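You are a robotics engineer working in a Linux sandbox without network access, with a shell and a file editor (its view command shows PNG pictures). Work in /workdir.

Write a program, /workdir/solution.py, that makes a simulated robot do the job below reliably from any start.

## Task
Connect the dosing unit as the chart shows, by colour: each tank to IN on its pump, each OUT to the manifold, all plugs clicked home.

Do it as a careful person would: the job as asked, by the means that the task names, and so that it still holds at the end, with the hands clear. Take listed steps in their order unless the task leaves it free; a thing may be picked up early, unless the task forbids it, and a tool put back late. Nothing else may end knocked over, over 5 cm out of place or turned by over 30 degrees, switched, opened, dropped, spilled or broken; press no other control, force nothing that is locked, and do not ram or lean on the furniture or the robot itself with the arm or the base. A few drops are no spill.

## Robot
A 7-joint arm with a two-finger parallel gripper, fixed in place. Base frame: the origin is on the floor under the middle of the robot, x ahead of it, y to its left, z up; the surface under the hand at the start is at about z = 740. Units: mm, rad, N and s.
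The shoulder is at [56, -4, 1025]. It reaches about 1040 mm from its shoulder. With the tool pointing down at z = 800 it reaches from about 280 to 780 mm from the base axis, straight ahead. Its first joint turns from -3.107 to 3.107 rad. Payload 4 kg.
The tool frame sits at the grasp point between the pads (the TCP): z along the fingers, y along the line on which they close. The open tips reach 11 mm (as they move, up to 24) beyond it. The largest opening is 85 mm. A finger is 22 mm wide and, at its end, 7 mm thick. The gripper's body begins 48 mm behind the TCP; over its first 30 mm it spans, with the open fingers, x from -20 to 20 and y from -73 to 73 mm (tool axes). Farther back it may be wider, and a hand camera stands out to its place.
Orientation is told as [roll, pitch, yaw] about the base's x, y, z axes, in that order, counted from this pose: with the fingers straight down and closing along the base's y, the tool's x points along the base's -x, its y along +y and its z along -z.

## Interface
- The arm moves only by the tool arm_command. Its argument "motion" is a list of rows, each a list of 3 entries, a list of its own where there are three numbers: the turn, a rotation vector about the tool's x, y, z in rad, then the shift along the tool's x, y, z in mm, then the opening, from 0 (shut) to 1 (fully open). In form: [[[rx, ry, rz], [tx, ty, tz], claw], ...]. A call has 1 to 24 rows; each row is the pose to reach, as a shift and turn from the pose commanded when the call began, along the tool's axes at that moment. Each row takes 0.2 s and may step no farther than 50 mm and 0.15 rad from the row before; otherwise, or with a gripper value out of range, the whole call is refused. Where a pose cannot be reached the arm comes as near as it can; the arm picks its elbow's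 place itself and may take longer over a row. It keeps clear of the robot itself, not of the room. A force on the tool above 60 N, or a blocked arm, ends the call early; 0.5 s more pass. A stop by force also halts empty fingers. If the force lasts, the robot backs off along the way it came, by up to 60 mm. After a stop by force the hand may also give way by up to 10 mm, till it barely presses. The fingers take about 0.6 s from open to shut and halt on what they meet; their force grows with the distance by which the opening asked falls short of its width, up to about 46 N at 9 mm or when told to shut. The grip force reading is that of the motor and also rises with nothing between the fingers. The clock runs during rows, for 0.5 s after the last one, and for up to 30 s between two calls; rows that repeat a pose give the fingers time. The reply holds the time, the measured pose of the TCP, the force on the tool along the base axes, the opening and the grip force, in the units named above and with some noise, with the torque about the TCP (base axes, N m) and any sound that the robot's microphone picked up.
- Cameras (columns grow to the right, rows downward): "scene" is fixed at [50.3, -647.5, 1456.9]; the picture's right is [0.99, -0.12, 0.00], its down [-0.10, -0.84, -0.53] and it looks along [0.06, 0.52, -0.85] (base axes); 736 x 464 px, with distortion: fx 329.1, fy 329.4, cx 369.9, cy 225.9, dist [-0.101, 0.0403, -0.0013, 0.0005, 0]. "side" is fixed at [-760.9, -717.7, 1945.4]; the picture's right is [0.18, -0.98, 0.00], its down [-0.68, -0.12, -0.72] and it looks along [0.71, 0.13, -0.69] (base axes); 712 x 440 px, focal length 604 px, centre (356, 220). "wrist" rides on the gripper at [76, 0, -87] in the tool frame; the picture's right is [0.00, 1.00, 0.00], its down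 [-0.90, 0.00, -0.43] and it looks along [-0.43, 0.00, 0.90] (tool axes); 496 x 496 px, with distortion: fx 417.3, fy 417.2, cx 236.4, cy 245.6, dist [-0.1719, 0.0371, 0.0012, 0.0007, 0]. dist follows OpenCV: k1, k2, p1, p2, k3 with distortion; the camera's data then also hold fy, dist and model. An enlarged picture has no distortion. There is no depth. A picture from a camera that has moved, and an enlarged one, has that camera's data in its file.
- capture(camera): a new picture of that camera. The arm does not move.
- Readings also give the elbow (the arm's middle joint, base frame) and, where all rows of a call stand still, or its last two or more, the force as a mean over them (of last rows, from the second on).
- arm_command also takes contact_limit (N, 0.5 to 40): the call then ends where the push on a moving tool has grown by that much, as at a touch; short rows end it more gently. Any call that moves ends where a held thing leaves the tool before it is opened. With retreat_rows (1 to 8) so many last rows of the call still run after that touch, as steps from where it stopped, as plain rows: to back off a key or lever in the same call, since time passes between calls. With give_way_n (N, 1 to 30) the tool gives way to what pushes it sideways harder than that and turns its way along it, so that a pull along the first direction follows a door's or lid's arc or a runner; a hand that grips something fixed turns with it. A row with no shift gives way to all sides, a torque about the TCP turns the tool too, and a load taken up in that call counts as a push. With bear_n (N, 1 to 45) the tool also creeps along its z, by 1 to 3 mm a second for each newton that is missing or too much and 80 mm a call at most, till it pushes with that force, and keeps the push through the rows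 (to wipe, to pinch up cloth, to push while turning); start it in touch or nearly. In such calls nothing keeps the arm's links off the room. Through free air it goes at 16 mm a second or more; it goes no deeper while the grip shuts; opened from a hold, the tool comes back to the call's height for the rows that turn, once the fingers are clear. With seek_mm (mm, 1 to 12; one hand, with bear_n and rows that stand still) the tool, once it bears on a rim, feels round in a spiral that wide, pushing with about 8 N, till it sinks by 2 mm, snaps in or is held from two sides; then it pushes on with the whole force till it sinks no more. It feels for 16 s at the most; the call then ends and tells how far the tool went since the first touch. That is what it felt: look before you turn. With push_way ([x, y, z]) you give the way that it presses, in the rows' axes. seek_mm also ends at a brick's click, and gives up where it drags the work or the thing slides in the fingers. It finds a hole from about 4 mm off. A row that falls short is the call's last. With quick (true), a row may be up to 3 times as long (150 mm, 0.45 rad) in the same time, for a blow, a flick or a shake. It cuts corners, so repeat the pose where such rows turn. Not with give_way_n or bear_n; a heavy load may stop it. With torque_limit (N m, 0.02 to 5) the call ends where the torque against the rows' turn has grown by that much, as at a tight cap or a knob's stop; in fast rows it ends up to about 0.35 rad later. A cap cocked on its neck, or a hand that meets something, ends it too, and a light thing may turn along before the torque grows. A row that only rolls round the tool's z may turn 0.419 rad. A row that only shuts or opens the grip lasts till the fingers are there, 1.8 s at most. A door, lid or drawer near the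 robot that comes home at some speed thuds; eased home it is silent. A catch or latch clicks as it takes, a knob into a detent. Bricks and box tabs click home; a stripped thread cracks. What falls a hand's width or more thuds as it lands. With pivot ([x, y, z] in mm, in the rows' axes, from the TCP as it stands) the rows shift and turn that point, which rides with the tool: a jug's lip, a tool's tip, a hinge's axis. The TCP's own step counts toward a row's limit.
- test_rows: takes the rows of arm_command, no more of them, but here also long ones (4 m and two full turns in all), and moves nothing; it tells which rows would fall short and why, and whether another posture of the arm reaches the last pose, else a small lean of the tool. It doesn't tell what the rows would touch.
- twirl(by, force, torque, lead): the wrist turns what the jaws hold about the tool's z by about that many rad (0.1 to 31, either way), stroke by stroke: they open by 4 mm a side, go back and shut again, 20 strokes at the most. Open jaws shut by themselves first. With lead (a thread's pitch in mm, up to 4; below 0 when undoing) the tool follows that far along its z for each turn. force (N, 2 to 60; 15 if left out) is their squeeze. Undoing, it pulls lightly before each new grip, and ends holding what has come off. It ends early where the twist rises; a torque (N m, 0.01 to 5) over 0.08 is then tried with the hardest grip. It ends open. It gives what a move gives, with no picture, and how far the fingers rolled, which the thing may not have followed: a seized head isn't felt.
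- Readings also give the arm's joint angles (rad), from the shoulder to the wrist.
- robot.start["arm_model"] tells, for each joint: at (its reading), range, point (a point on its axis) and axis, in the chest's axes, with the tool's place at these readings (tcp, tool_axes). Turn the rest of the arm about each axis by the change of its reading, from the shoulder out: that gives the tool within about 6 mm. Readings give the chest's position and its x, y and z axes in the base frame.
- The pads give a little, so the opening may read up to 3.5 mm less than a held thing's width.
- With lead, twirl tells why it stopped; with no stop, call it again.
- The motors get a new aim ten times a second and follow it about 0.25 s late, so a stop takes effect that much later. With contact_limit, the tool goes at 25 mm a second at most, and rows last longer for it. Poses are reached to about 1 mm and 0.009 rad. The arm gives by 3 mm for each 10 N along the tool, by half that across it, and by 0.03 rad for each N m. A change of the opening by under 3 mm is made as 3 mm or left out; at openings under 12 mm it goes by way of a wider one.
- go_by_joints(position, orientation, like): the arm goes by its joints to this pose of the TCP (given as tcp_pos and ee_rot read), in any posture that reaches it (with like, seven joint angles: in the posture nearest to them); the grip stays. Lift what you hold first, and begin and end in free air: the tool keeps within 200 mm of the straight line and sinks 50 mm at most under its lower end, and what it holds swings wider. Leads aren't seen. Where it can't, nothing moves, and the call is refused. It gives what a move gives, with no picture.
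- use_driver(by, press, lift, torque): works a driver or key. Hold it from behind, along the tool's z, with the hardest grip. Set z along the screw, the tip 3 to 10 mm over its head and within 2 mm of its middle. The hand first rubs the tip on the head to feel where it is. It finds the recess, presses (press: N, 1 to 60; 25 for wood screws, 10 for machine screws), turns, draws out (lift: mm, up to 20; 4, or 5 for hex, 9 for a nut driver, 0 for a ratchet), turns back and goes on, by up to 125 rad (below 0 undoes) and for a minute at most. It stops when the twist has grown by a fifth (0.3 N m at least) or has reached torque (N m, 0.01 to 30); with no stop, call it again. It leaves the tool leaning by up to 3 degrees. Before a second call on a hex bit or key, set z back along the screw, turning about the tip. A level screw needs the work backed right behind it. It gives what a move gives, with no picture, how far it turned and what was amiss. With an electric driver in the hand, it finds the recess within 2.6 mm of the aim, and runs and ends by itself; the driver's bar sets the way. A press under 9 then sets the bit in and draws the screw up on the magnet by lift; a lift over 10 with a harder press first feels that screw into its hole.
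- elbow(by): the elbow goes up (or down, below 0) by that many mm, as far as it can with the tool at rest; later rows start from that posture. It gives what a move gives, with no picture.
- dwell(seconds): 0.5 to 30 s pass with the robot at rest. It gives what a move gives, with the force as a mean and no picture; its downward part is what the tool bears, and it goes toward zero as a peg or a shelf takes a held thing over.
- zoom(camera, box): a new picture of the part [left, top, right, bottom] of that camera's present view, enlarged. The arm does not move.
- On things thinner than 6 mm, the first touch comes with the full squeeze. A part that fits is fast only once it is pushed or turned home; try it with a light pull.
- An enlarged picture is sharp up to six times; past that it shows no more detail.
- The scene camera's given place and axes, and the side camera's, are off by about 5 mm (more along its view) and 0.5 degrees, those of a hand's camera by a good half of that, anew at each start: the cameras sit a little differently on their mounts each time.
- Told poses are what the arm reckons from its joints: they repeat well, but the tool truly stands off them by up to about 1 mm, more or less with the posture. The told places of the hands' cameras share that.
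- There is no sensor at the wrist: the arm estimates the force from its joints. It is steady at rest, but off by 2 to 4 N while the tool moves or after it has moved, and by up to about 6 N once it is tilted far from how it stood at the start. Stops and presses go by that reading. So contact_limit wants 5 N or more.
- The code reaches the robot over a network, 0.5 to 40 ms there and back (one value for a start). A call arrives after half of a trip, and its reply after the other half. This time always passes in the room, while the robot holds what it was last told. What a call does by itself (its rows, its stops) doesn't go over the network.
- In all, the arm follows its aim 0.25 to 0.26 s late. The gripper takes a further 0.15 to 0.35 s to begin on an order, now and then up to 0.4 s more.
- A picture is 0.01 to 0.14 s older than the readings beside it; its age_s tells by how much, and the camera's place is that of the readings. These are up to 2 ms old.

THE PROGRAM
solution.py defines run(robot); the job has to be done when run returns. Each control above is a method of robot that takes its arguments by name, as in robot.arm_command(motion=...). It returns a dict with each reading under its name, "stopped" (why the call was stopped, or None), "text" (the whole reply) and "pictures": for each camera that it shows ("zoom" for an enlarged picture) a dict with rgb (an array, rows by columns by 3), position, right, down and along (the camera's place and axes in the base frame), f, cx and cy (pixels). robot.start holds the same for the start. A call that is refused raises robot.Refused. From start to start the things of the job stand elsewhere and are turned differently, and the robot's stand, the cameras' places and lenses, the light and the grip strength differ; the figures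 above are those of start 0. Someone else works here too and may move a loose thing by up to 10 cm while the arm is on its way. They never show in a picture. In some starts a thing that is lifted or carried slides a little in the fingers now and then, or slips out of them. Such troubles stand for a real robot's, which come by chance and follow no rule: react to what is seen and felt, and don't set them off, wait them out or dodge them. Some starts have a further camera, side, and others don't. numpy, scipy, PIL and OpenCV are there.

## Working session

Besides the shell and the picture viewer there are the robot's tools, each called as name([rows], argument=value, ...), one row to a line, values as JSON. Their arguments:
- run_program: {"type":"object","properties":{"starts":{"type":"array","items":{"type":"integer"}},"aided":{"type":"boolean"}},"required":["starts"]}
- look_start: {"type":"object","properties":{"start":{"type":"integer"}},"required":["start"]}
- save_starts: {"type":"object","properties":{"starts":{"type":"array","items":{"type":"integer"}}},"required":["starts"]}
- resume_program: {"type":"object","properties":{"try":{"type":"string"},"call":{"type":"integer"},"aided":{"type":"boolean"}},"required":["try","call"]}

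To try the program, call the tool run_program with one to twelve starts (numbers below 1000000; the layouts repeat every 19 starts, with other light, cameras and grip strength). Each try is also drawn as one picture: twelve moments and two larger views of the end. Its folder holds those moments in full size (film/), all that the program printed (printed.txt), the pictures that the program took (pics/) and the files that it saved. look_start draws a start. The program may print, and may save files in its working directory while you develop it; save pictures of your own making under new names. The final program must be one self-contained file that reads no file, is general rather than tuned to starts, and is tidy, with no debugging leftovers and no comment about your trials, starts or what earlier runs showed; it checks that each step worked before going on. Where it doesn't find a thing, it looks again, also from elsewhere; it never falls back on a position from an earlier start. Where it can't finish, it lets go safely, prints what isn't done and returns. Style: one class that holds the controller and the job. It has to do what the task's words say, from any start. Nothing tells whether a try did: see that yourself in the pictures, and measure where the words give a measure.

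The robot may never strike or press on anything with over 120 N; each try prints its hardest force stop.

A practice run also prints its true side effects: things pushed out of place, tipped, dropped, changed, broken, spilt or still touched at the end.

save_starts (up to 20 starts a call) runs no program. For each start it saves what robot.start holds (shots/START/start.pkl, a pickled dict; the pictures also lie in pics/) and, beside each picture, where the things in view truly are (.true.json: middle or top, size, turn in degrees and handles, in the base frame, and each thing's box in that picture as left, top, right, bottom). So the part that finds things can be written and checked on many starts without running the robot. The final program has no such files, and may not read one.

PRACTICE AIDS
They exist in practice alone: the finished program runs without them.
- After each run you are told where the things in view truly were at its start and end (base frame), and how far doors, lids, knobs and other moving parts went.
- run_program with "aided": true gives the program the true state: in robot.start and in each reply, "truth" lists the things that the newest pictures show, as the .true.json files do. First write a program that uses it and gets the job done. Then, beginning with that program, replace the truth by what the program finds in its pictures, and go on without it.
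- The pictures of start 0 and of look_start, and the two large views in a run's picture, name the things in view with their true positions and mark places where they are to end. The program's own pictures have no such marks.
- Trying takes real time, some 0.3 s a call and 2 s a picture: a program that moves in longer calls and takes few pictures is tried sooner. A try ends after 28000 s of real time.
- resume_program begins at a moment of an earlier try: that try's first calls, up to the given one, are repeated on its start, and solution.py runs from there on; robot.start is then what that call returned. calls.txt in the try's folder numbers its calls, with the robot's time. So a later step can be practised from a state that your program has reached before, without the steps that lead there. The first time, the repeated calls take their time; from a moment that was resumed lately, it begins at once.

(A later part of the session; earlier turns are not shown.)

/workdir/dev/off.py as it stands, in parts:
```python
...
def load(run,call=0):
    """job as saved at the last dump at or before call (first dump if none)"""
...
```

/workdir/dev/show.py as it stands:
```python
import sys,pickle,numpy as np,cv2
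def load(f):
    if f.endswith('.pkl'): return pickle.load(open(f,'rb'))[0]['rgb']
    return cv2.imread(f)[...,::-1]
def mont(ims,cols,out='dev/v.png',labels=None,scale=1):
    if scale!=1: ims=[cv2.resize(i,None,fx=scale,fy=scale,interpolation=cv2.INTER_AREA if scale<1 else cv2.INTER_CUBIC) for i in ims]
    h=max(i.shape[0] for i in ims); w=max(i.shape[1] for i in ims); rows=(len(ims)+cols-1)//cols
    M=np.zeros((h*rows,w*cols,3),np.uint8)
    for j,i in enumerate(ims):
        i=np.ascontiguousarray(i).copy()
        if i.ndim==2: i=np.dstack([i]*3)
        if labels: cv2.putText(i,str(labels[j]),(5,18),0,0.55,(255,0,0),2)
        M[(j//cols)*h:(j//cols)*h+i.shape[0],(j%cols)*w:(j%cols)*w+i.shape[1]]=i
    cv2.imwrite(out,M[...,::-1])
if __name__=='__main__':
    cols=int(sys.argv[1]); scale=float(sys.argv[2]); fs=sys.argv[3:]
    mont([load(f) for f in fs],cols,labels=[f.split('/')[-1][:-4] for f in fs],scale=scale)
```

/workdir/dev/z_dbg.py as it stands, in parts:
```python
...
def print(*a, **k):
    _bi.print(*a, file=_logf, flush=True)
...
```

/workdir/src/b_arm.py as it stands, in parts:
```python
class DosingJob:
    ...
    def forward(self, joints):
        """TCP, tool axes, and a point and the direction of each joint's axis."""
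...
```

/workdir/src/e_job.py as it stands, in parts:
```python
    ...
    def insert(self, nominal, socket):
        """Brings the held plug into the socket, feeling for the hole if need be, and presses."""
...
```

```bash
cd /workdir; cut -c1-190 runs/011_start39/log.txt; cat runs/011_start39/printed.txt
```

```text
    #95 held d(along,top,side)=0.7 0.1 -0.1 pitch 1.7 yaw 0.3 w=16.0
IN 1.0
  start centre [-0.2 17.7  0.1] cmd [ 0.1 18.   0. ] rot(mrad) [3.9 3.4 5.6] cmdrot [0. 0. 0.] F [-0.7 -1.5  0.1] T [-1.   1.2  0.9] w 16.0  
   0 centre [ 0.1 15.9 -0.3] cmd [ 0.4 15.5 -0.1] rot(mrad) [ 0.9 -6.  -2.8] cmdrot [-3.9 -3.4 -5.6] F [ 0.3 -1.5 -0.5] T [-1.   0.1  0.8] w 16.0  
   1 centre [ 0.2 12.8  0.2] cmd [ 0.5 13.   0.2] rot(mrad) [ 3.9  1.7 -2.3] cmdrot [-4.7  2.6 -2.9] F [-0.4 -1.1  0. ] T [0.5 0.9 0.8] w 16.0  
   2 centre [ 0.1 11.  -0.4] cmd [ 0.4 10.5 -0. ] rot(mrad) [-8.1  6.1  5.2] cmdrot [-8.6  0.9 -0.5] F [ 0.1  1.3 -0.3] T [-0.1  1.2  0.5] w 16.0  
   3 centre [-0.1 10.6 -0.5] cmd [0.4 9.  0.4] rot(mrad) [-6.1 -6.1 -2.8] cmdrot [-0.5 -5.2 -5.6] F [0.5 3.7 0.6] T [-0.8  1.3  0.4] w 16.0  
   4 centre [ 0.1 10.2 -0.5] cmd [0.7 7.5 0.8] rot(mrad) [-4.1 -4.3 -2.8] cmdrot [ 5.6  0.8 -2.8] F [ 0.3  6.1 -0.5] T [-1.1  0.3  0.4] w 16.0  
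   5 centre [ 0.3  9.7 -0.6] cmd [0.7 6.  1.4] rot(mrad) [-3.1  7.8  6.1] cmdrot [9.8 5.2 0. ] F [0.3 6.9 0.2] T [-2.9  0.7  0.8] w 16.0  
   6 centre [-0.   9.6 -0.6] cmd [0.5 4.5 2. ] rot(mrad) [-1.1 -1.7 -3.3] cmdrot [12.8 -2.6 -6.2] F [ 0.8  8.5 -1.1] T [-2.9 -0.2  0.9] w 16.0  
   7 centre [ 0.1  8.7 -0.3] cmd [0.6 3.  2.6] rot(mrad) [-3.1 -1.7 -3.3] cmdrot [14.  -0.9 -2.8] F [ 1.1  8.8 -0.9] T [-3.6 -0.7  1.4] w 16.0  
   8 centre [ 0.2  8.7 -0.4] cmd [0.7 1.5 2.9] rot(mrad) [-1.1 -3.5  4.7] cmdrot [17.1  0.8  0.5] F [ 1.8  9.9 -0.2] T [-4.6 -0.4  0.9] w 16.0  
   9 centre [ 0.1  8.6 -0.3] cmd [ 0.6 -0.   3.3] rot(mrad) [-1.1  4.3  1.2] cmdrot [18.3  4.3 -4.1] F [ 2.2 12.6 -0.9] T [-6.  -0.6  1.6] w 16.0  
  10 centre [-0.2  5.7 -0.4] cmd [ 0.6 -1.5  3.6] rot(mrad) [ 2.9 -1.7 -0.3] cmdrot [19.4 -0.  -5.3] F [ 1.6  9.4 -1.9] T [-6.   0.4  0.6] w 16.0  
  11 centre [-0.1  5.7 -0.3] cmd [ 0.9 -3.   4. ] rot(mrad) [-3.1 -0.9  1.2] cmdrot [16.5  1.7 -5. ] F [ 1.5 11.1 -2.2] T [-7.1  0.2  0.8] w 16.0  
  12 centre [-0.1  5.8 -0.1] cmd [ 1.1 -4.5  4.3] rot(mrad) [-4.1 -3.5  4.7] cmdrot [19.7  2.6 -6.2] F [ 1.  13.6 -1.8] T [-7.1 -0.4  1. ] w 16.0  
  13 centre [-0.2  5.6 -0.1] cmd [ 1.3 -6.   4.5] rot(mrad) [-2.1 -0.  -3.3] cmdrot [ 23.8   6.1 -10.8] F [ 1.3 14.6 -1.6] T [-7.7 -0.2  0.6] w 16.0  
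  14 centre [-0.2  5.5 -0.1] cmd [ 1.6 -7.5  4.6] rot(mrad) [-5.1 -1.7 -2.3] cmdrot [26.   6.  -7.5] F [ 1.  16.7 -0.8] T [-7.7 -0.1  0.5] w 16.0  
  15 centre [0.1 5.  0.2] cmd [ 2.  -9.   4.7] rot(mrad) [3.9 4.3 0.1] cmdrot [31.1  7.7 -5.1] F [-0.2 19.6 -0.5] T [-6.5  1.  -0.8] w 16.0  
  16 centre [0.2 4.8 0.3] cmd [  2.  -10.5   4.5] rot(mrad) [-1.1 -2.6  4.2] cmdrot [27.2  3.4 -5.3] F [ 0.7 21.4  1.2] T [-7.7 -0.4  0.5] w 16.0  
  17 centre [-0.   4.8  0.4] cmd [  2.  -12.    4.2] rot(mrad) [-5.1 -3.5  0.7] cmdrot [28.4  6.1 -9.5] F [ 0.1 24.1  2.6] T [-6.9 -0.3  0.2] w 16.0  
  18 centre [ 0.2  2.4 -0.4] cmd [  2.1 -13.5   3.9] rot(mrad) [ 3.9  3.5 -3.4] cmdrot [ 33.5   9.5 -10.1] F [-1.2 22.9  0.7] T [-7.3  1.4  0.6] w 16.0  
   #117 arm_command heard=snap stopped=None F=[-20.4, 0.6, -0.6]
  19 centre [ 0.2 -0.7 -0.1] cmd [  2.1 -15.    4.3] rot(mrad) [1.9 2.6 0.2] cmdrot [29.7  6.  -6.8] F [-0.6 20.4 -0.6] T [-8.   1.7 -0.3] w 16.0 snap 
  b 0 centre [ 0.2 -0.7 -0.1] cmd [  2.  -12.    4.4] rot(mrad) [ 3.9 -1.7  1.7] cmdrot [27.8  3.4 -7. ] F [-1.4 16.2 -2.3] T [-7.1  2.7 -0.9] w 16.0  
  b 1 centre [ 0.1 -0.7 -0.1] cmd [ 1.9 -9.   4.5] rot(mrad) [ 2.9  1.7 -4.3] cmdrot [23.9  5.2 -8.6] F [-1.9 10.4 -4.5] T [-7.   1.4  0. ] w 16.0  
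  b 2 centre [ 0.2 -0.7 -0.1] cmd [ 2.  -6.   4.7] rot(mrad) [ 3.9  0.  -1.3] cmdrot [21.1  3.4 -4.3] F [-2.7  5.1 -6.6] T [-6.3  2.1 -0.3] w 16.0  
  b 3 centre [ 0.1 -0.7 -0.1] cmd [ 1.9 -3.   4.8] rot(mrad) [ 5.9 -1.7 -0.3] cmdrot [17.2  3.4 -3. ] F [ -2.8   0.4 -10. ] T [-6.1  1.5  0.2] w 16.0  
  b 4 centre [ 0.2 -0.7  0. ] cmd [ 1.9 -0.   4.9] rot(mrad) [ 5.9 -1.7  1.7] cmdrot [11.4  5.1 -2.6] F [ -3.4  -5.1 -11.9] T [-5.5  1.4  0.2] w 16.0  
  b 5 centre [ 0.3 -0.6  0.3] cmd [1.8 3.  4.9] rot(mrad) [3.9 1.7 4.7] cmdrot [ 5.5  6.9 -4.3] F [ -3.4 -10.4 -11.8] T [-4.4  0.9  0.3] w 16.0  
  b 6 centre [ 0.2 -0.5  0.4] cmd [1.6 6.  4.6] rot(mrad) [ 5.9  0.  -1.3] cmdrot [ 1.6  5.2 -8.9] F [ -3.5 -14.6 -13.8] T [-3.9  1.   1.1] w 16.0  
  b 7 centre [ 0.2 -0.3  0.3] cmd [1.5 9.  4.2] rot(mrad) [ 3.9 -0.   0.7] cmdrot [-4.3  5.2 -7.6] F [ -3.7 -19.7 -15.6] T [-3.2  0.5  0.9] w 16.0  
  b 8 centre [ 0.1 -0.3  0.5] cmd [ 1.5 12.   3.9] rot(mrad) [ 9.9  1.7 -4.3] cmdrot [-8.1  5.2 -8.2] F [ -4.6 -24.9 -16.5] T [-1.8 -0.   0.7] w 16.0  
  b 9 centre [ 0.1 -0.3  0.5] cmd [ 1.5 15.   3.4] rot(mrad) [ 7.9 -1.7 -1.3] cmdrot [-18.    3.6  -3.9] F [ -4.5 -29.  -18.4] T [-1.   0.3  0. ] w 16.0  
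  b10 centre [ 0.2 -0.1  0.5] cmd [ 1.6 18.   2.9] rot(mrad) [5.9 3.4 3.6] cmdrot [-25.8   5.3  -2.6] F [ -5.3 -33.4 -18.9] T [ 0.3 -0.7 -0.4] w 16.0  
  b11 centre [ 0.2 -0.   0.6] cmd [ 1.6 21.   2.4] rot(mrad) [-1.1 -2.6 -1.8] cmdrot [-31.7   1.8  -6.1] F [ -6.  -37.7 -22. ] T [ 2.8 -0.1  0.2] w 16.0  
  b12 centre [0.2 0.3 0.9] cmd [ 1.5 24.   1.7] rot(mrad) [10.9 -1.7  1.7] cmdrot [-30.6   4.4  -4.4] F [ -4.4 -41.3 -20.7] T [ 2.5 -1.7  2. ] w 16.0  
  b13 centre [0.2 3.  2.2] cmd [ 1.5 27.   0.9] rot(mrad) [ 5.9  3.5 -5.4] cmdrot [-41.4   6.2  -6. ] F [ -3.8 -41.8 -18.3] T [ 3.  -2.9  2.2] w 16.0  
  b14 centre [0.3 3.4 2.3] cmd [ 1.4 30.  -1.4] rot(mrad) [9.9 1.7 5.7] cmdrot [-47.3   2.8  -0.6] F [ -3.9 -44.2 -15.8] T [ 3.7 -2.9  1.6] w 16.0  
  b15 centre [0.1 4.4 2.2] cmd [ 1.2 33.  -3.6] rot(mrad) [ 0.9  0.  -1.3] cmdrot [-57.2   1.   -6.2] F [ -3.6 -46.  -10.9] T [ 5.3 -1.7  1.7] w 16.0  
  b16 centre [0.3 5.1 2.4] cmd [ 1.2 36.  -5.9] rot(mrad) [ 7.9 -0.   0.7] cmdrot [-58.    1.1  -4.9] F [ -4.4 -47.4  -8.3] T [ 5.5 -2.2  1.7] w 16.0  
   #135 arm_command heard=pop stopped=None F=[1.0, 0.1, -1.0]
  b17 centre [ 1.4 38.3 -7.6] cmd [ 1.1 39.  -8.3] rot(mrad) [-66.1  -0.1  -4.3] cmdrot [-65.9   1.1  -5.5] F [-0.1 -1.  -1. ] T [ 0.2 -0.8 -0.1] w 16.0 pop 
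    #140 held d(along,top,side)=2.4 0.3 0.3 pitch 6.5 yaw 0.0 w=16.0
IN 0.0
  start centre [ 0.4 18.2  0.9] cmd [ 0. 18.  0.] rot(mrad) [ 4.5 -1.8  1.5] cmdrot [0. 0. 0.] F [0.3 0.5 0.7] T [ 1.6 -0.7  0.9] w 16.0  
   0 centre [ 0.8 15.1  1. ] cmd [ 0.  15.5  0. ] rot(mrad) [ 4.5 -1.8  1.5] cmdrot [0. 0. 0.] F [-0.1  0.7  0.1] T [ 2.3 -0.1  0.6] w 16.0  
   1 centre [ 0.1 12.8  1.1] cmd [ 0. 13.  0.] rot(mrad) [ 4.5 -2.7  5. ] cmdrot [0. 0. 0.] F [-1.7  1.9 -1. ] T [ 3.3 -0.1  1.1] w 16.0  
   2 centre [ 0.  12.3  1. ] cmd [ 0.  10.5  0. ] rot(mrad) [ 2.5 -2.7  3. ] cmdrot [0. 0. 0.] F [-1.8  4.8  0.6] T [3.  0.7 0.9] w 16.0  
   3 centre [ 0.  11.8  1.1] cmd [0. 9. 0.] rot(mrad) [ 1.5 -4.5  1.8] cmdrot [0. 0. 0.] F [-1.7  7.   1.5] T [2.7 0.4 1.1] w 16.0  
   4 centre [-0.  11.4  1.1] cmd [0.  7.5 0. ] rot(mrad) [-0.5 -3.6  4.4] cmdrot [0. 0. 0.] F [-1.   8.7  1.9] T [3.  0.9 1. ] w 16.0  
   5 centre [-0.  10.7  0.9] cmd [0. 6. 0.] rot(mrad) [-2.5 -3.6  3.4] cmdrot [0. 0. 0.] F [-1.2  9.9  3. ] T [2.1 0.9 0.9] w 16.0  
   6 centre [-0.1 10.6  0.4] cmd [0.  4.5 0. ] rot(mrad) [-4.5 -4.5  2.8] cmdrot [0. 0. 0.] F [-1.1 12.2  3.4] T [2.1 0.9 1.1] w 16.0  
   7 centre [ 0.  8. -0.] cmd [0. 3. 0.] rot(mrad) [-4.5 -3.6  3.4] cmdrot [0. 0. 0.] F [-1.1  9.1  1.1] T [ 1.5 -0.4  1.7] w 16.0  
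   8 centre [ 0.1  7.5 -0. ] cmd [0.  1.5 0. ] rot(mrad) [-5.5 -2.7  3. ] cmdrot [0. 0. 0.] F [-0.8 12.5  2.6] T [ 1.5 -0.2  1.6] w 16.0  
   9 centre [-0.   7.3 -0.4] cmd [ 0. -0.  0.] rot(mrad) [-7.5 -4.5  3.8] cmdrot [0. 0. 0.] F [-0.6 14.6  3.2] T [ 1.  -0.2  1.8] w 16.0  
  10 centre [-0.   6.7 -0.4] cmd [ 0.  -1.5  0. ] rot(mrad) [-9.5 -4.5  2.8] cmdrot [0. 0. 0.] F [ 0.6 14.8  2.2] T [ 0.8 -1.   1.6] w 16.0  
  11 centre [ 0.1  6.7 -0.9] cmd [ 0. -3.  0.] rot(mrad) [-12.5  -4.5   4.8] cmdrot [0. 0. 0.] F [-0.6 17.9  2.9] T [ 0.7 -1.2  1.5] w 16.0  
  12 centre [-0.2  6.8 -1.1] cmd [ 0.  -4.5  0. ] rot(mrad) [-14.5  -4.5   4.8] cmdrot [0. 0. 0.] F [-0.5 19.4  3.9] T [ 0.8 -1.1  1.1] w 16.0  
  13 centre [-0.2  6.6 -1.5] cmd [ 0. -6.  0.] rot(mrad) [-17.5  -4.5   3.8] cmdrot [0. 0. 0.] F [ 0.3 23.   5.4] T [ 0.5 -1.3  1.3] w 16.0  
  14 centre [-0.2  6.6 -1.6] cmd [ 0.  -7.5  0. ] rot(mrad) [-21.5  -4.5   2.8] cmdrot [0. 0. 0.] F [ 0.9 24.1  5. ] T [ 0.1 -1.2  1.3] w 16.0  
  15 centre [-0.5  6.4 -2.1] cmd [ 0. -9.  0.] rot(mrad) [-23.5  -6.3   4.6] cmdrot [0. 0. 0.] F [-0.1 26.   6.2] T [-0.8 -0.8  0.9] w 16.0  
  16 centre [-0.4  6.4 -2.4] cmd [  0.  -10.5   0. ] rot(mrad) [-25.5  -4.5   2.8] cmdrot [0. 0. 0.] F [ 0.3 27.7  6.8] T [-0.6 -0.6  1. ] w 16.0  
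  17 centre [-0.3  5.1 -3. ] cmd [  0. -12.   0.] rot(mrad) [-28.5  -4.5   3.8] cmdrot [0. 0. 0.] F [-0.4 29.   5.7] T [-1.7 -0.9  1.6] w 16.0  
  18 centre [-0.4  4.7 -3.7] cmd [  0.  -13.5   0. ] rot(mrad) [-28.5  -4.5   3.8] cmdrot [0. 0. 0.] F [-0.3 29.7  4.8] T [-1.7 -0.8  2.1] w 16.0  
  19 centre [-0.5  3.8 -4.3] cmd [  0. -15.   0.] rot(mrad) [-30.5  -6.3   5.6] cmdrot [0. 0. 0.] F [-0.9 28.8  3.8] T [-3.6  0.1  1.8] w 16.0  
  20 centre [-0.5  3.4 -4.5] cmd [  0.  -16.5   0. ] rot(mrad) [-31.5  -6.3   4.6] cmdrot [0. 0. 0.] F [-1.  30.8  4.4] T [-3.9  0.3  1.6] w 16.0  
  21 centre [-0.3  2.9 -5. ] cmd [  0. -18.   0.] rot(mrad) [-33.5  -6.3   4.6] cmdrot [0. 0. 0.] F [-0.6 32.6  4.5] T [-3.8  0.7  1.5] w 16.0  
  22 centre [-0.3  2.5 -5.2] cmd [  0.  -19.5   0. ] rot(mrad) [-33.5  -4.5   4.7] cmdrot [0. 0. 0.] F [ 0.1 34.2  5.1] T [-4.1  0.5  1.3] w 16.0  
  23 centre [-0.8  1.7 -5.3] cmd [  0. -21.   0.] rot(mrad) [-35.5  -6.3   5.6] cmdrot [0. 0. 0.] F [-1.1 35.5  5.1] T [-4.3  0.7  0.5] w 16.0  
  24 centre [-0.7  1.2 -5.5] cmd [  0.  -22.5   0. ] rot(mrad) [-35.5  -4.5   3.7] cmdrot [0. 0. 0.] F [-0.3 36.5  5.7] T [-4.7  0.4  1. ] w 16.0  
  25 centre [-0.3  0.4 -6. ] cmd [  0. -24.   0.] rot(mrad) [-37.5  -4.5   5.7] cmdrot [0. 0. 0.] F [-1.2 37.5  4.5] T [-4.9  1.1  1.3] w 16.0  
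  26 centre [-0.6 -0.2 -6.2] cmd [  0.  -25.5   0. ] rot(mrad) [-38.5  -4.5   5.7] cmdrot [0. 0. 0.] F [-1.  38.6  4.7] T [-4.4  1.3  0.8] w 16.0  
  27 centre [-0.6 -0.6 -6.2] cmd [  0. -27.   0.] rot(mrad) [-38.5  -4.6   1.7] cmdrot [0. 0. 0.] F [-0.6 40.4  6.1] T [-4.6  0.9  0.6] w 16.0  
  28 centre [-0.7 -0.6 -6.2] cmd [  0.  -28.5   0. ] rot(mrad) [-39.5  -6.3   5.6] cmdrot [0. 0. 0.] F [-1.3 42.6  7.4] T [-4.5  0.7  0.7] w 16.0  
  29 centre [-0.3 -1.  -6.1] cmd [  0. -30.   0.] rot(mrad) [-40.5  -4.5   2.7] cmdrot [0. 0. 0.] F [-0.8 45.7  9.4] T [-4.6  0.7  0.7] w 16.0  
  b 0 centre [-0.3 -1.  -6.1] cmd [  0. -27.   0.] rot(mrad) [-38.5  -5.5   3.1] cmdrot [0. 0. 0.] F [-0.6 40.5  6.3] T [-4.3  0.7  0.7] w 16.0  
  b 1 centre [-0.3 -1.1 -6.1] cmd [  0. -24.   0.] rot(mrad) [-36.5  -5.4   3.2] cmdrot [0. 0. 0.] F [-1.3 34.1  2.1] T [-4.7  0.8  0.5] w 16.0  
  b 2 centre [-0.3 -1.1 -6.1] cmd [  0. -21.   0.] rot(mrad) [-35.5  -4.5   3.7] cmdrot [0. 0. 0.] F [-1.2 29.9  0. ] T [-4.7  0.3  1.1] w 16.0  
  b 3 centre [-0.3 -1.1 -6.2] cmd [  0. -18.   0.] rot(mrad) [-33.5  -6.4   3.6] cmdrot [0. 0. 0.] F [-1.6 24.3 -2.6] T [-4.6  0.7  1. ] w 16.0  
  b 4 centre [-0.3 -1.2 -6.2] cmd [  0. -15.   0.] rot(mrad) [-29.5  -4.5   2.8] cmdrot [0. 0. 0.] F [-0.9 18.  -5.6] T [-4.9  0.5  0.9] w 16.0  
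  b 5 centre [-0.3 -1.2 -6.2] cmd [  0. -12.   0.] rot(mrad) [-28.5  -4.5   2.8] cmdrot [0. 0. 0.] F [-1.9 12.5 -8.1] T [-4.7  0.7  1.1] w 16.0  
  b 6 centre [-0.3 -1.2 -6.2] cmd [ 0. -9.  0.] rot(mrad) [-24.5  -4.5   2.8] cmdrot [0. 0. 0.] F [-1.3  8.5 -9.9] T [-4.5  0.4  1. ] w 16.0  
  b 7 centre [-0.3 -1.2 -6.2] cmd [ 0. -6.  0.] rot(mrad) [-21.5  -4.5   2.8] cmdrot [0. 0. 0.] F [ -2.2   2.9 -12.1] T [-4.1  0.3  1. ] w 16.0  
  b 8 centre [-0.2 -1.3 -6.3] cmd [ 0. -3.  0.] rot(mrad) [-17.5  -5.4   5.2] cmdrot [0. 0. 0.] F [ -2.9  -2.5 -14.7] T [-3.9  0.7  1. ] w 16.0  
  b 9 centre [-0.2 -1.2 -6.2] cmd [ 0. -0.  0.] rot(mrad) [-14.5  -4.5   4.8] cmdrot [0. 0. 0.] F [ -3.3  -8.6 -17.2] T [-3.7  0.4  1.5] w 16.0  
  b10 centre [-0.4 -0.9 -5.7] cmd [0. 3. 0.] rot(mrad) [-9.5 -4.5  5.8] cmdrot [0. 0. 0.] F [ -3.8 -11.4 -17.9] T [-2.2  1.   1.3] w 16.0  
  b11 centre [-0.4 -0.7 -5.1] cmd [0. 6. 0.] rot(mrad) [-3.5 -4.5  5.8] cmdrot [0. 0. 0.] F [ -3.9 -16.3 -19.1] T [-1.   0.8  0.9] w 16.0  
  b12 centre [-0.2 -0.7 -4.8] cmd [0. 9. 0.] rot(mrad) [-0.5 -4.5  4.8] cmdrot [0. 0. 0.] F [ -4.6 -20.1 -21.1] T [-1.   0.6  1.6] w 16.0  
  b13 centre [-0.2 -0.7 -4.6] cmd [ 0. 12.  0.] rot(mrad) [ 6.5 -4.5  3.8] cmdrot [0. 0. 0.] F [ -4.1 -25.5 -21.9] T [-0.2  1.   0.7] w 16.0  
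  b14 centre [-0.2 -0.7 -4.7] cmd [ 0. 15.  0.] rot(mrad) [10.5 -2.7  3. ] cmdrot [0. 0. 0.] F [ -4.9 -31.4 -24.3] T [-0.2  0.8  0.9] w 16.0  
  b15 centre [-0.4 -0.  -4.3] cmd [ 0. 18.  0.] rot(mrad) [13.5 -1.8  5.5] cmdrot [0. 0. 0.] F [ -5.  -34.4 -25.2] T [0.7 1.  1.2] w 16.0  
  b16 centre [-0.3  0.3 -4. ] cmd [ 0. 21.  0.] rot(mrad) [18.5 -3.6  4.4] cmdrot [0. 0. 0.] F [ -5.3 -40.4 -26.6] T [0.2 0.2 1. ] w 16.0  
  b17 centre [ 0.7 23.1  2.7] cmd [ 0. 24.  0.] rot(mrad) [ 4.5 -1.8  1.5] cmdrot [0. 0. 0.] F [ 1.3 -1.9  0.2] T [-1.6 -1.8  1.3] w 16.0  
    #195 held d(along,top,side)=1.7 3.8 -0.4 pitch 0.2 yaw 0.1 w=16.0
OUT 1.0
  start centre [ 0.1 17.8 -0.6] cmd [ 0.1 18.   0. ] rot(mrad) [-2.2  0.9  7.1] cmdrot [0. 0. 0.] F [-1.4 -0.8  0.8] T [-0.7  1.9 -0.5] w 16.0  
   0 centre [-0.2 15.2  0.5] cmd [ 0.  15.5  0.6] rot(mrad) [ 6.8 -1.7 -2.3] cmdrot [ 2.2 -0.9 -7.1] F [-1.4 -0.5  0.4] T [ 0.4  1.8 -0.8] w 16.0  
   1 centre [ 0.2 12.7 -0. ] cmd [ 0.3 13.   0.1] rot(mrad) [-0.2  1.7 -2.4] cmdrot [-4.6  0.8 -4.9] F [-0.8  0.2 -0.4] T [ 1.2  1.6 -1.1] w 16.0  
   2 centre [ 0.4 10.6  0.1] cmd [ 0.2 10.5  0.1] rot(mrad) [-0.2  1.7 -2.4] cmdrot [-4.4 -0.8 -2.5] F [-1.3 -0.   0.1] T [ 1.3  2.5 -0.2] w 16.0  
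   3 centre [-0.5  8.9 -0.2] cmd [-0.1  9.   0.1] rot(mrad) [-0.2  1.7  6.6] cmdrot [-4.2 -2.5 -0.1] F [-0.1 -1.   0. ] T [0.5 0.3 0.5] w 16.0  
   4 centre [ 0.2  7.8 -0.2] cmd [0.4 7.5 0.3] rot(mrad) [-0.2  0.8 -1.9] cmdrot [-4.1 -4.3 -6.7] F [-0.7 -0.7 -1. ] T [ 1.7  0.1 -0.2] w 16.0  
   5 centre [ 0.5  6.9 -0.3] cmd [0.4 6.  0.6] rot(mrad) [-5.2  1.7 -2.4] cmdrot [-3.9 -5.1 -4.8] F [-0.5  0.8 -3.7] T [ 1.  -0.3  0.7] w 16.0  
   6 centre [ 0.2  6.2 -0.6] cmd [-0.   4.5  0.9] rot(mrad) [-4.2 -1.7 -3.3] cmdrot [ 1.3 -6.8 -2.4] F [ 0.6  2.6 -3.4] T [-0.   0.3  0.2] w 16.0  
   7 centre [ 0.4  5.7 -0.6] cmd [-0.2  3.   1.5] rot(mrad) [-5.2 -6.   2.3] cmdrot [ 5.5 -5.1  0.9] F [ 1.7  5.5 -4.1] T [-0.7 -0.2 -0.4] w 16.0  
   8 centre [ 0.2  5.4 -0.6] cmd [-0.5  1.5  2.1] rot(mrad) [-6.2 -1.7 -0.3] cmdrot [10.7  0.9 -1.5] F [ 1.9  6.8 -3.1] T [-1.8 -0.6  0.3] w 16.0  
   9 centre [ 0.2  5.2 -0.8] cmd [-0.6 -0.   2.7] rot(mrad) [ 2.8  4.2 -1. ] cmdrot [16.9  2.6 -1.2] F [ 3.   6.6 -4.1] T [-4.2 -1.2  0.9] w 16.0  
  10 centre [ 0.2  4.9 -0.6] cmd [-0.8 -1.5  3.5] rot(mrad) [-0.2  2.5  0.1] cmdrot [14.  -1.7 -0.2] F [ 2.7  7.7 -5. ] T [-4.7 -1.2  0.8] w 16.0  
  11 centre [ 0.2  4.4 -0.7] cmd [-0.9 -3.   4.2] rot(mrad) [-3.2 -2.6 -1.8] cmdrot [14.2 -4.2 -0.3] F [ 2.5 10.7 -4.3] T [-4.9 -0.9  0.1] w 16.0  
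  12 centre [ 0.2  4.4 -0.7] cmd [-1.  -4.5  4.9] rot(mrad) [-7.2 -3.4 -2.2] cmdrot [17.4 -1.7  1.4] F [ 3.5 12.  -5.1] T [-5.5 -1.1  0.3] w 16.0  
  13 centre [ 0.5  1.7 -0.6] cmd [-1.1 -6.   5.5] rot(mrad) [-0.2  4.2  1. ] cmdrot [24.6  1.7  3.7] F [ 2.6 11.5 -8.7] T [-3.9  0.2  0.4] w 16.0  
  14 centre [ 0.4  1.6 -0.6] cmd [-1.5 -7.5  6.2] rot(mrad) [-0.2  0.   4.7] cmdrot [24.8 -2.5  2.6] F [ 3.3 13.7 -7.7] T [-3.8  0.4  0.2] w 16.0  
  15 centre [ 0.3  1.5 -0.6] cmd [-1.9 -9.   6.8] rot(mrad) [-3.2 -4.3 -3.7] cmdrot [25.  -2.5 -2. ] F [ 4.2 14.8 -8.3] T [-5.1 -0.   0.5] w 16.0  
  16 centre [ 0.4  1.4 -0.5] cmd [ -2.1 -10.5   7.4] rot(mrad) [-5.2 -1.7 -4.3] cmdrot [28.1  1.8  1.7] F [ 4.5 18.7 -6.8] T [-5.2 -0.2  0.3] w 16.0  
  17 centre [ 0.3  1.1 -0.6] cmd [ -2.4 -12.    7.9] rot(mrad) [-0.2  5.9  2. ] cmdrot [33.3  3.4  6. ] F [ 4.5 19.3 -9.2] T [-5.8  1.1  0.2] w 16.0  
  18 centre [ 0.3  1.  -0.6] cmd [ -2.6 -13.5   8.5] rot(mrad) [-3.2 -2.6  0.2] cmdrot [33.5 -2.5  4. ] F [  5.   20.3 -10.1] T [-7.3  2.5 -0.5] w 16.0  
  19 centre [ 0.3  1.  -0.6] cmd [ -2.8 -15.    9.1] rot(mrad) [-5.2 -2.6  0.2] cmdrot [36.7  0.1  3.8] F [ 4.5 22.3 -9.3] T [-6.9  2.1 -1. ] w 16.0  
  20 centre [ 0.2  0.6 -0.6] cmd [ -3.  -16.5   9.8] rot(mrad) [-0.2 -0.  -3.3] cmdrot [41.9  2.6  3.6] F [  5.4  24.9 -11.2] T [-6.4  1.5 -0.9] w 16.0  
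  21 centre [ 0.3  0.4 -0.7] cmd [ -3.2 -18.   10.4] rot(mrad) [-2.2  0.8 -3.9] cmdrot [42.1  2.6  6.9] F [  6.3  27.4 -10.2] T [-5.9  1.5 -0.9] w 16.0  
  22 centre [ 0.4  0.4 -0.6] cmd [ -3.4 -19.5  11.1] rot(mrad) [-3.2  3.4  0.6] cmdrot [44.3  1.6 10.7] F [  5.6  28.8 -10.9] T [-6.6  1.8 -1.4] w 16.0  
  23 centre [ 0.4  0.3 -0.6] cmd [ -3.7 -21.   11.6] rot(mrad) [-3.2 -4.3  2.3] cmdrot [47.5 -1.7 10.1] F [  6.9  31.3 -12.6] T [-7.8  1.8 -1.7] w 16.0  
  24 centre [ 0.1 -0.3 -0.6] cmd [ -4.  -22.5  12.2] rot(mrad) [-0.2  4.2 -2. ] cmdrot [50.6  2.6  7.9] F [  6.5  32.1 -13. ] T [-7.9  2.7 -2. ] w 16.0  
  25 centre [ 0.2 -0.4 -0.6] cmd [ -4.1 -24.   12.9] rot(mrad) [-3.2 -4.3 -0.7] cmdrot [50.9 -1.7  9.8] F [  6.9  35.1 -13. ] T [-7.   2.6 -2.4] w 16.0  
  26 centre [ 0.2 -0.4 -0.6] cmd [ -4.2 -25.5  13.5] rot(mrad) [-4.2  1.7  2.6] cmdrot [54.   2.5 10.6] F [  7.6  36.2 -12.2] T [-8.3  2.1 -2.5] w 16.0  
  27 centre [ 0.1 -0.5 -0.6] cmd [ -4.3 -27.   14.1] rot(mrad) [-3.2 -1.7 -3.3] cmdrot [58.2  0.9  7.9] F [  7.4  39.4 -13.1] T [-9.1  2.9 -2.8] w 16.0  
  28 centre [ 0.  -0.5 -0.6] cmd [ -4.4 -28.5  14.7] rot(mrad) [-3.2 -3.4 -4.2] cmdrot [61.4  2.6 11.2] F [  8.   41.1 -12.1] T [-8.8  2.8 -3. ] w 16.0  
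  29 centre [ 0.3 -0.6 -0.5] cmd [ -4.3 -30.   15.2] rot(mrad) [-6.2  0.9  3.1] cmdrot [64.5  5.9 15.6] F [  7.3  42.6 -13.7] T [-9.6  3.7 -4. ] w 16.0  
  b 0 centre [ 0.2 -0.7 -0.7] cmd [ -4.6 -27.   15.8] rot(mrad) [ 3.8 -0.   3.7] cmdrot [70.7  5.1 12.4] F [  7.7  38.5 -16.5] T [-9.8  4.  -4.1] w 16.0  
  b 1 centre [ 0.  -0.7 -0.7] cmd [ -4.7 -24.   16.5] rot(mrad) [ 2.8  2.6 -4.9] cmdrot [66.9  5.3  8.7] F [  7.1  32.4 -20.3] T [-10.    3.4  -3.3] w 16.0  
  b 2 centre [ 0.1 -0.7 -0.6] cmd [ -4.6 -21.   17.2] rot(mrad) [-0.2  1.7 -4.4] cmdrot [64.1  2.5 13.5] F [  6.3  26.7 -23.4] T [-8.9  3.4 -3.3] w 16.0  
  b 3 centre [ 0.1 -0.8 -0.6] cmd [ -4.7 -18.   17.8] rot(mrad) [ 3.8 -2.5  2.3] cmdrot [64.3  0.7 17.9] F [  5.1  20.8 -25.7] T [-10.8   4.5  -4.5] w 16.0  
  b 4 centre [ 0.2 -0.8 -0.6] cmd [ -4.7 -15.   18.4] rot(mrad) [ 4.8 -2.6  4.3] cmdrot [60.5  3.3 15.7] F [  4.8  16.3 -29.2] T [-10.7   4.2  -3.9] w 16.0  
  b 5 centre [ 0.2 -0.8 -0.5] cmd [ -4.9 -12.   18.9] rot(mrad) [3.8 4.2 0. ] cmdrot [55.7  5.9 11.5] F [  5.7   9.1 -32.7] T [-10.7   3.7  -2.2] w 16.0  
  b 6 centre [ 0.1 -0.8 -0.3] cmd [-5.  -9.  19.4] rot(mrad) [-0.2  0.   0.7] cmdrot [51.9  1.7 11.4] F [  5.2   3.2 -34.1] T [-10.4   3.9  -2.9] w 16.0  
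  b 7 centre [ 0.2 -0.7 -0.3] cmd [-5.1 -6.  19.7] rot(mrad) [-0.2  0.   0.7] cmdrot [52.1  1.7 10.7] F [  5.   -0.7 -36. ] T [-10.7   3.4  -2.8] w 16.0  
  b 8 centre [ 0.2 -0.8 -0.3] cmd [-5.2 -3.  20.1] rot(mrad) [ 2.8 -0.   0.7] cmdrot [52.3  1.7 10.1] F [  3.9  -6.7 -39.9] T [-10.3   3.2  -2.4] w 16.0  
  b 9 centre [ 0.2 -0.7  0. ] cmd [-5.3 -0.  20.4] rot(mrad) [10.8  1.7  0.6] cmdrot [49.4  1.7  9.4] F [  4.2 -13.1 -41.9] T [-9.4  3.6 -2.6] w 16.0  
  b10 centre [ 0.1 -0.7  0.7] cmd [-5.5  3.  20.3] rot(mrad) [ 6.8  0.  -1.3] cmdrot [38.6 -0.   8.8] F [  5.  -16.2 -42.5] T [-6.7  2.5 -1.1] w 15.6  
  b11 centre [ 0.2 -0.6  0.7] cmd [-5.6  6.  19.7] rot(mrad) [8.8 5.9 1. ] cmdrot [31.8 -0.1 10.1] F [  4.4 -21.8 -43.1] T [-6.7  1.9 -2.2] w 15.6  
  b12 centre [ 0.3 -0.6  0.8] cmd [-5.7  9.  19. ] rot(mrad) [8.8 3.4 1.5] cmdrot [23.  -6.   9.1] F [  3.8 -26.4 -43.4] T [-4.4  2.4 -1.4] w 15.6  
  b13 centre [ 0.2 -0.6  0.9] cmd [-5.9 12.  18.2] rot(mrad) [ 6.8 -3.4 -1.2] cmdrot [14.2 -9.4  7.4] F [  4.2 -29.3 -43.5] T [-1.   2.6 -0.9] w 15.6  
  b14 centre [ 0.2 -0.4  0.9] cmd [-6.  15.  17.3] rot(mrad) [ 4.8  1.7 -0.4] cmdrot [ 7.4 -6.1  8.6] F [  3.8 -34.5 -43. ] T [-0.5  1.8 -1.4] w 15.6  
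  b15 centre [ 0.2 -0.3  1.1] cmd [-6.1 18.  16.3] rot(mrad) [10.8  1.7  0.6] cmdrot [ 2.6 -7.8  9. ] F [  3.  -39.5 -43. ] T [-0.   1.8 -1.4] w 15.6  
  b16 centre [ 0.2 -0.1  1.5] cmd [-6.3 21.  15.2] rot(mrad) [ 6.8 -4.2 -1.7] cmdrot [-8.2 -9.5  8.4] F [  3.2 -41.6 -40.9] T [ 0.9  1.4 -0.9] w 15.6  
  b17 centre [0.1 7.1 7.6] cmd [-6.4 24.  13.7] rot(mrad) [9.8 2.5 6.1] cmdrot [-15.1  -5.3  10. ] F [  5.  -29.6 -26.1] T [ 3.8  1.2 -0.5] w 15.6  
  b18 centre [0.  7.2 7.7] cmd [-6.4 27.   6.1] rot(mrad) [15.8  7.6  0.9] cmdrot [-24.8  -7.9   3.9] F [  3.9 -31.3 -14.2] T [ 6.1  1.2 -1.4] w 15.6  
  b19 centre [-5.3 29.7 -1.7] cmd [-6.3 30.  -1.6] rot(mrad) [-38.2 -13.7   8.8] cmdrot [-40.7 -15.5   3.1] F [ 2.2  0.  -0.5] T [ 1.7 -2.2  1.3] w 15.6  
```

```bash
cd /workdir
cat > dev/t4.py <<'E'
import sys; sys.path.insert(0,'/workdir/dev')
from off import *
from scipy.spatial.transform import Rotation as Ro
from scipy.optimize import least_squares
job,_=load('runs/010_start39',92)
R=pickle.load(open('runs/011_start39/rec.pkl','rb'))
rows=[]
for r in R:
    p,A,pts,ax=job.forward(r['q'])
    J=np.vstack([np.cross(ax,p-pts).T/1000,ax.T])
    W=np.r_[r['F'],r['T']]
    d=np.r_[(r['pose'][0]-r['cmd'][0])/1000,Ro.from_matrix(r['pose'][1]@r['cmd'][1].T).as_rotvec()]
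    rows.append((J,W,d))
print(np.degrees(R[0]['q']))
sc=np.array([1000,1000,1000,200,200,200])
def res(c): return np.concatenate([(J@np.diag(c/1000)@J.T@W-d)*sc for J,W,d in rows])
f=least_squares(res,np.ones(7)); print(f.x,np.sqrt((f.fun.reshape(-1,6)**2).mean(0)))
f=least_squares(lambda c:res(c[[0,0,0,0,1,1,1]]),np.ones(2)); print(f.x,np.sqrt((f.fun.reshape(-1,6)**2).mean(0)))
f=least_squares(lambda c:res(c[[0,0,0,0,0,0,0]]),np.ones(1)); print(f.x,np.sqrt((f.fun.reshape(-1,6)**2).mean(0)))
print(np.sqrt((np.array([d*sc for J,W,d in rows])**2).mean(0)))
Wm=np.array([W for J,W,d in rows]); D=np.array([d for J,W,d in rows])
C=np.linalg.lstsq(np.c_[Wm,np.ones(len(Wm))],D*1000,rcond=None)[0].T; print(C)
J=rows[10][0]; print(J@J.T*f.x[0])
E
python3 dev/t4.py
```

```text
[-23.61  39.3  -36.5  132.81 128.97  28.48  53.57]
[-0.1   1.05  1.99  1.6   1.92  0.29 13.27] [3.61 0.81 4.85 0.75 1.31 0.78]
[1.51 0.43] [4.07 1.1  4.61 0.84 1.35 0.9 ]
[1.44] [4.13 1.38 4.62 0.9  1.17 0.78]
[14.36  2.45  7.96  0.9   6.22  1.27]
[[ 0.61 -0.15  0.13 -0.37 -2.15 -0.73  0.36]
 [ 0.04  0.45  0.14  1.87  2.8  -0.74  0.17]
 [ 0.18  0.07  0.49  1.85 -1.32 -2.2   0.66]
 [-0.16  1.16 -0.11 10.26  3.35 -6.41  0.54]
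 [-1.14 -0.16 -1.03 -8.73 14.51 14.93 -5.48]
 [ 0.14  0.78  0.35 -2.79  5.63 13.04  3.04]]
[[ 0.55 -0.08  0.33 -0.2  -1.2  -0.25]
 [-0.08  0.78  0.01  0.69  0.14  1.49]
 [ 0.33  0.01  0.37 -0.2  -1.01  0.05]
 [-0.2   0.69 -0.2   1.88  0.88  0.11]
 [-1.2   0.14 -1.01  0.88  3.22  0.06]
 [-0.25  1.49  0.05  0.11  0.06  4.97]]
```

```bash
cd /workdir; cat >> dev/t4.py <<'E'
print('---')
As=[r['pose'][1] for r in R]
def res2(c):
    out=[]
    for (J,W,d),A in zip(rows,As):
        Ct=np.zeros((6,6)); Ct[:3,:3]=A@np.diag([c[2],c[2],c[3]])@A.T; Ct[3:,3:]=np.eye(3)*c[4]
        out.append(((J@np.diag(c[[0,0,0,0,1,1,1]])@J.T+Ct)/1000@W-d)*sc)
    return np.concatenate(out)
f=least_squares(res2,np.ones(5)); print(f.x,np.sqrt((f.fun.reshape(-1,6)**2).mean(0)))
print(f.fun.reshape(-1,6)[::6].T.round(1))
E
python3 dev/t4.py | sed -n '/---/,$p'
```

```text
---
[ 0.97  0.98  0.23  0.3  20.65] [1.19 1.21 1.1  0.76 1.23 0.64]
[[ 1.2 -0.9  0.5  0.7 -0.6 -0.9 -1.8 -0.9 -0.5  0.8  1.1  2.2  0.5 -1.  -1.   0.7  0.2 -1.5 -0.8 -0.7 -2.6 -2.4 -2.8]
 [-0.5 -0.5 -0.7  0.5  0.8  0.8  0.1  1.3  0.5  0.7  1.1  1.7  1.2  2.2  1.9  0.2 -0.4  0.4  1.   0.4  2.2  1.3  1.9]
 [ 0.2 -0.   0.  -0.7 -1.  -0.9 -2.4 -1.5 -1.5  0.2  0.3  0.6 -1.5 -2.2 -2.3  0.3 -0.4 -0.  -0.7 -0.5 -1.1 -0.7  0.3]
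 [-0.6  0.5 -0.6 -1.  -1.4  0.1  0.1 -0.9 -0.3 -0.3 -0.7 -1.1 -0.7 -0.9 -0.7  1.   1.7  0.1  0.7 -0.9 -1.4 -0.3  0.3]
 [ 1.2  0.   0.9  1.   2.3  3.5  4.3 -0.3 -0.2 -1.4 -0.2 -0.3 -0.1 -0.2  0.9  0.   1.1 -0.6 -0.7 -1.1 -0.  -0.4  1.3]
 [-0.3 -0.  -1.5 -0.1 -0.3 -1.6 -1.   0.   0.4  0.5  0.3  0.1  0.4 -0.1 -0.5 -0.9 -0.1  0.7  0.6  0.6 -0.6 -0.2 -0.3]]
```

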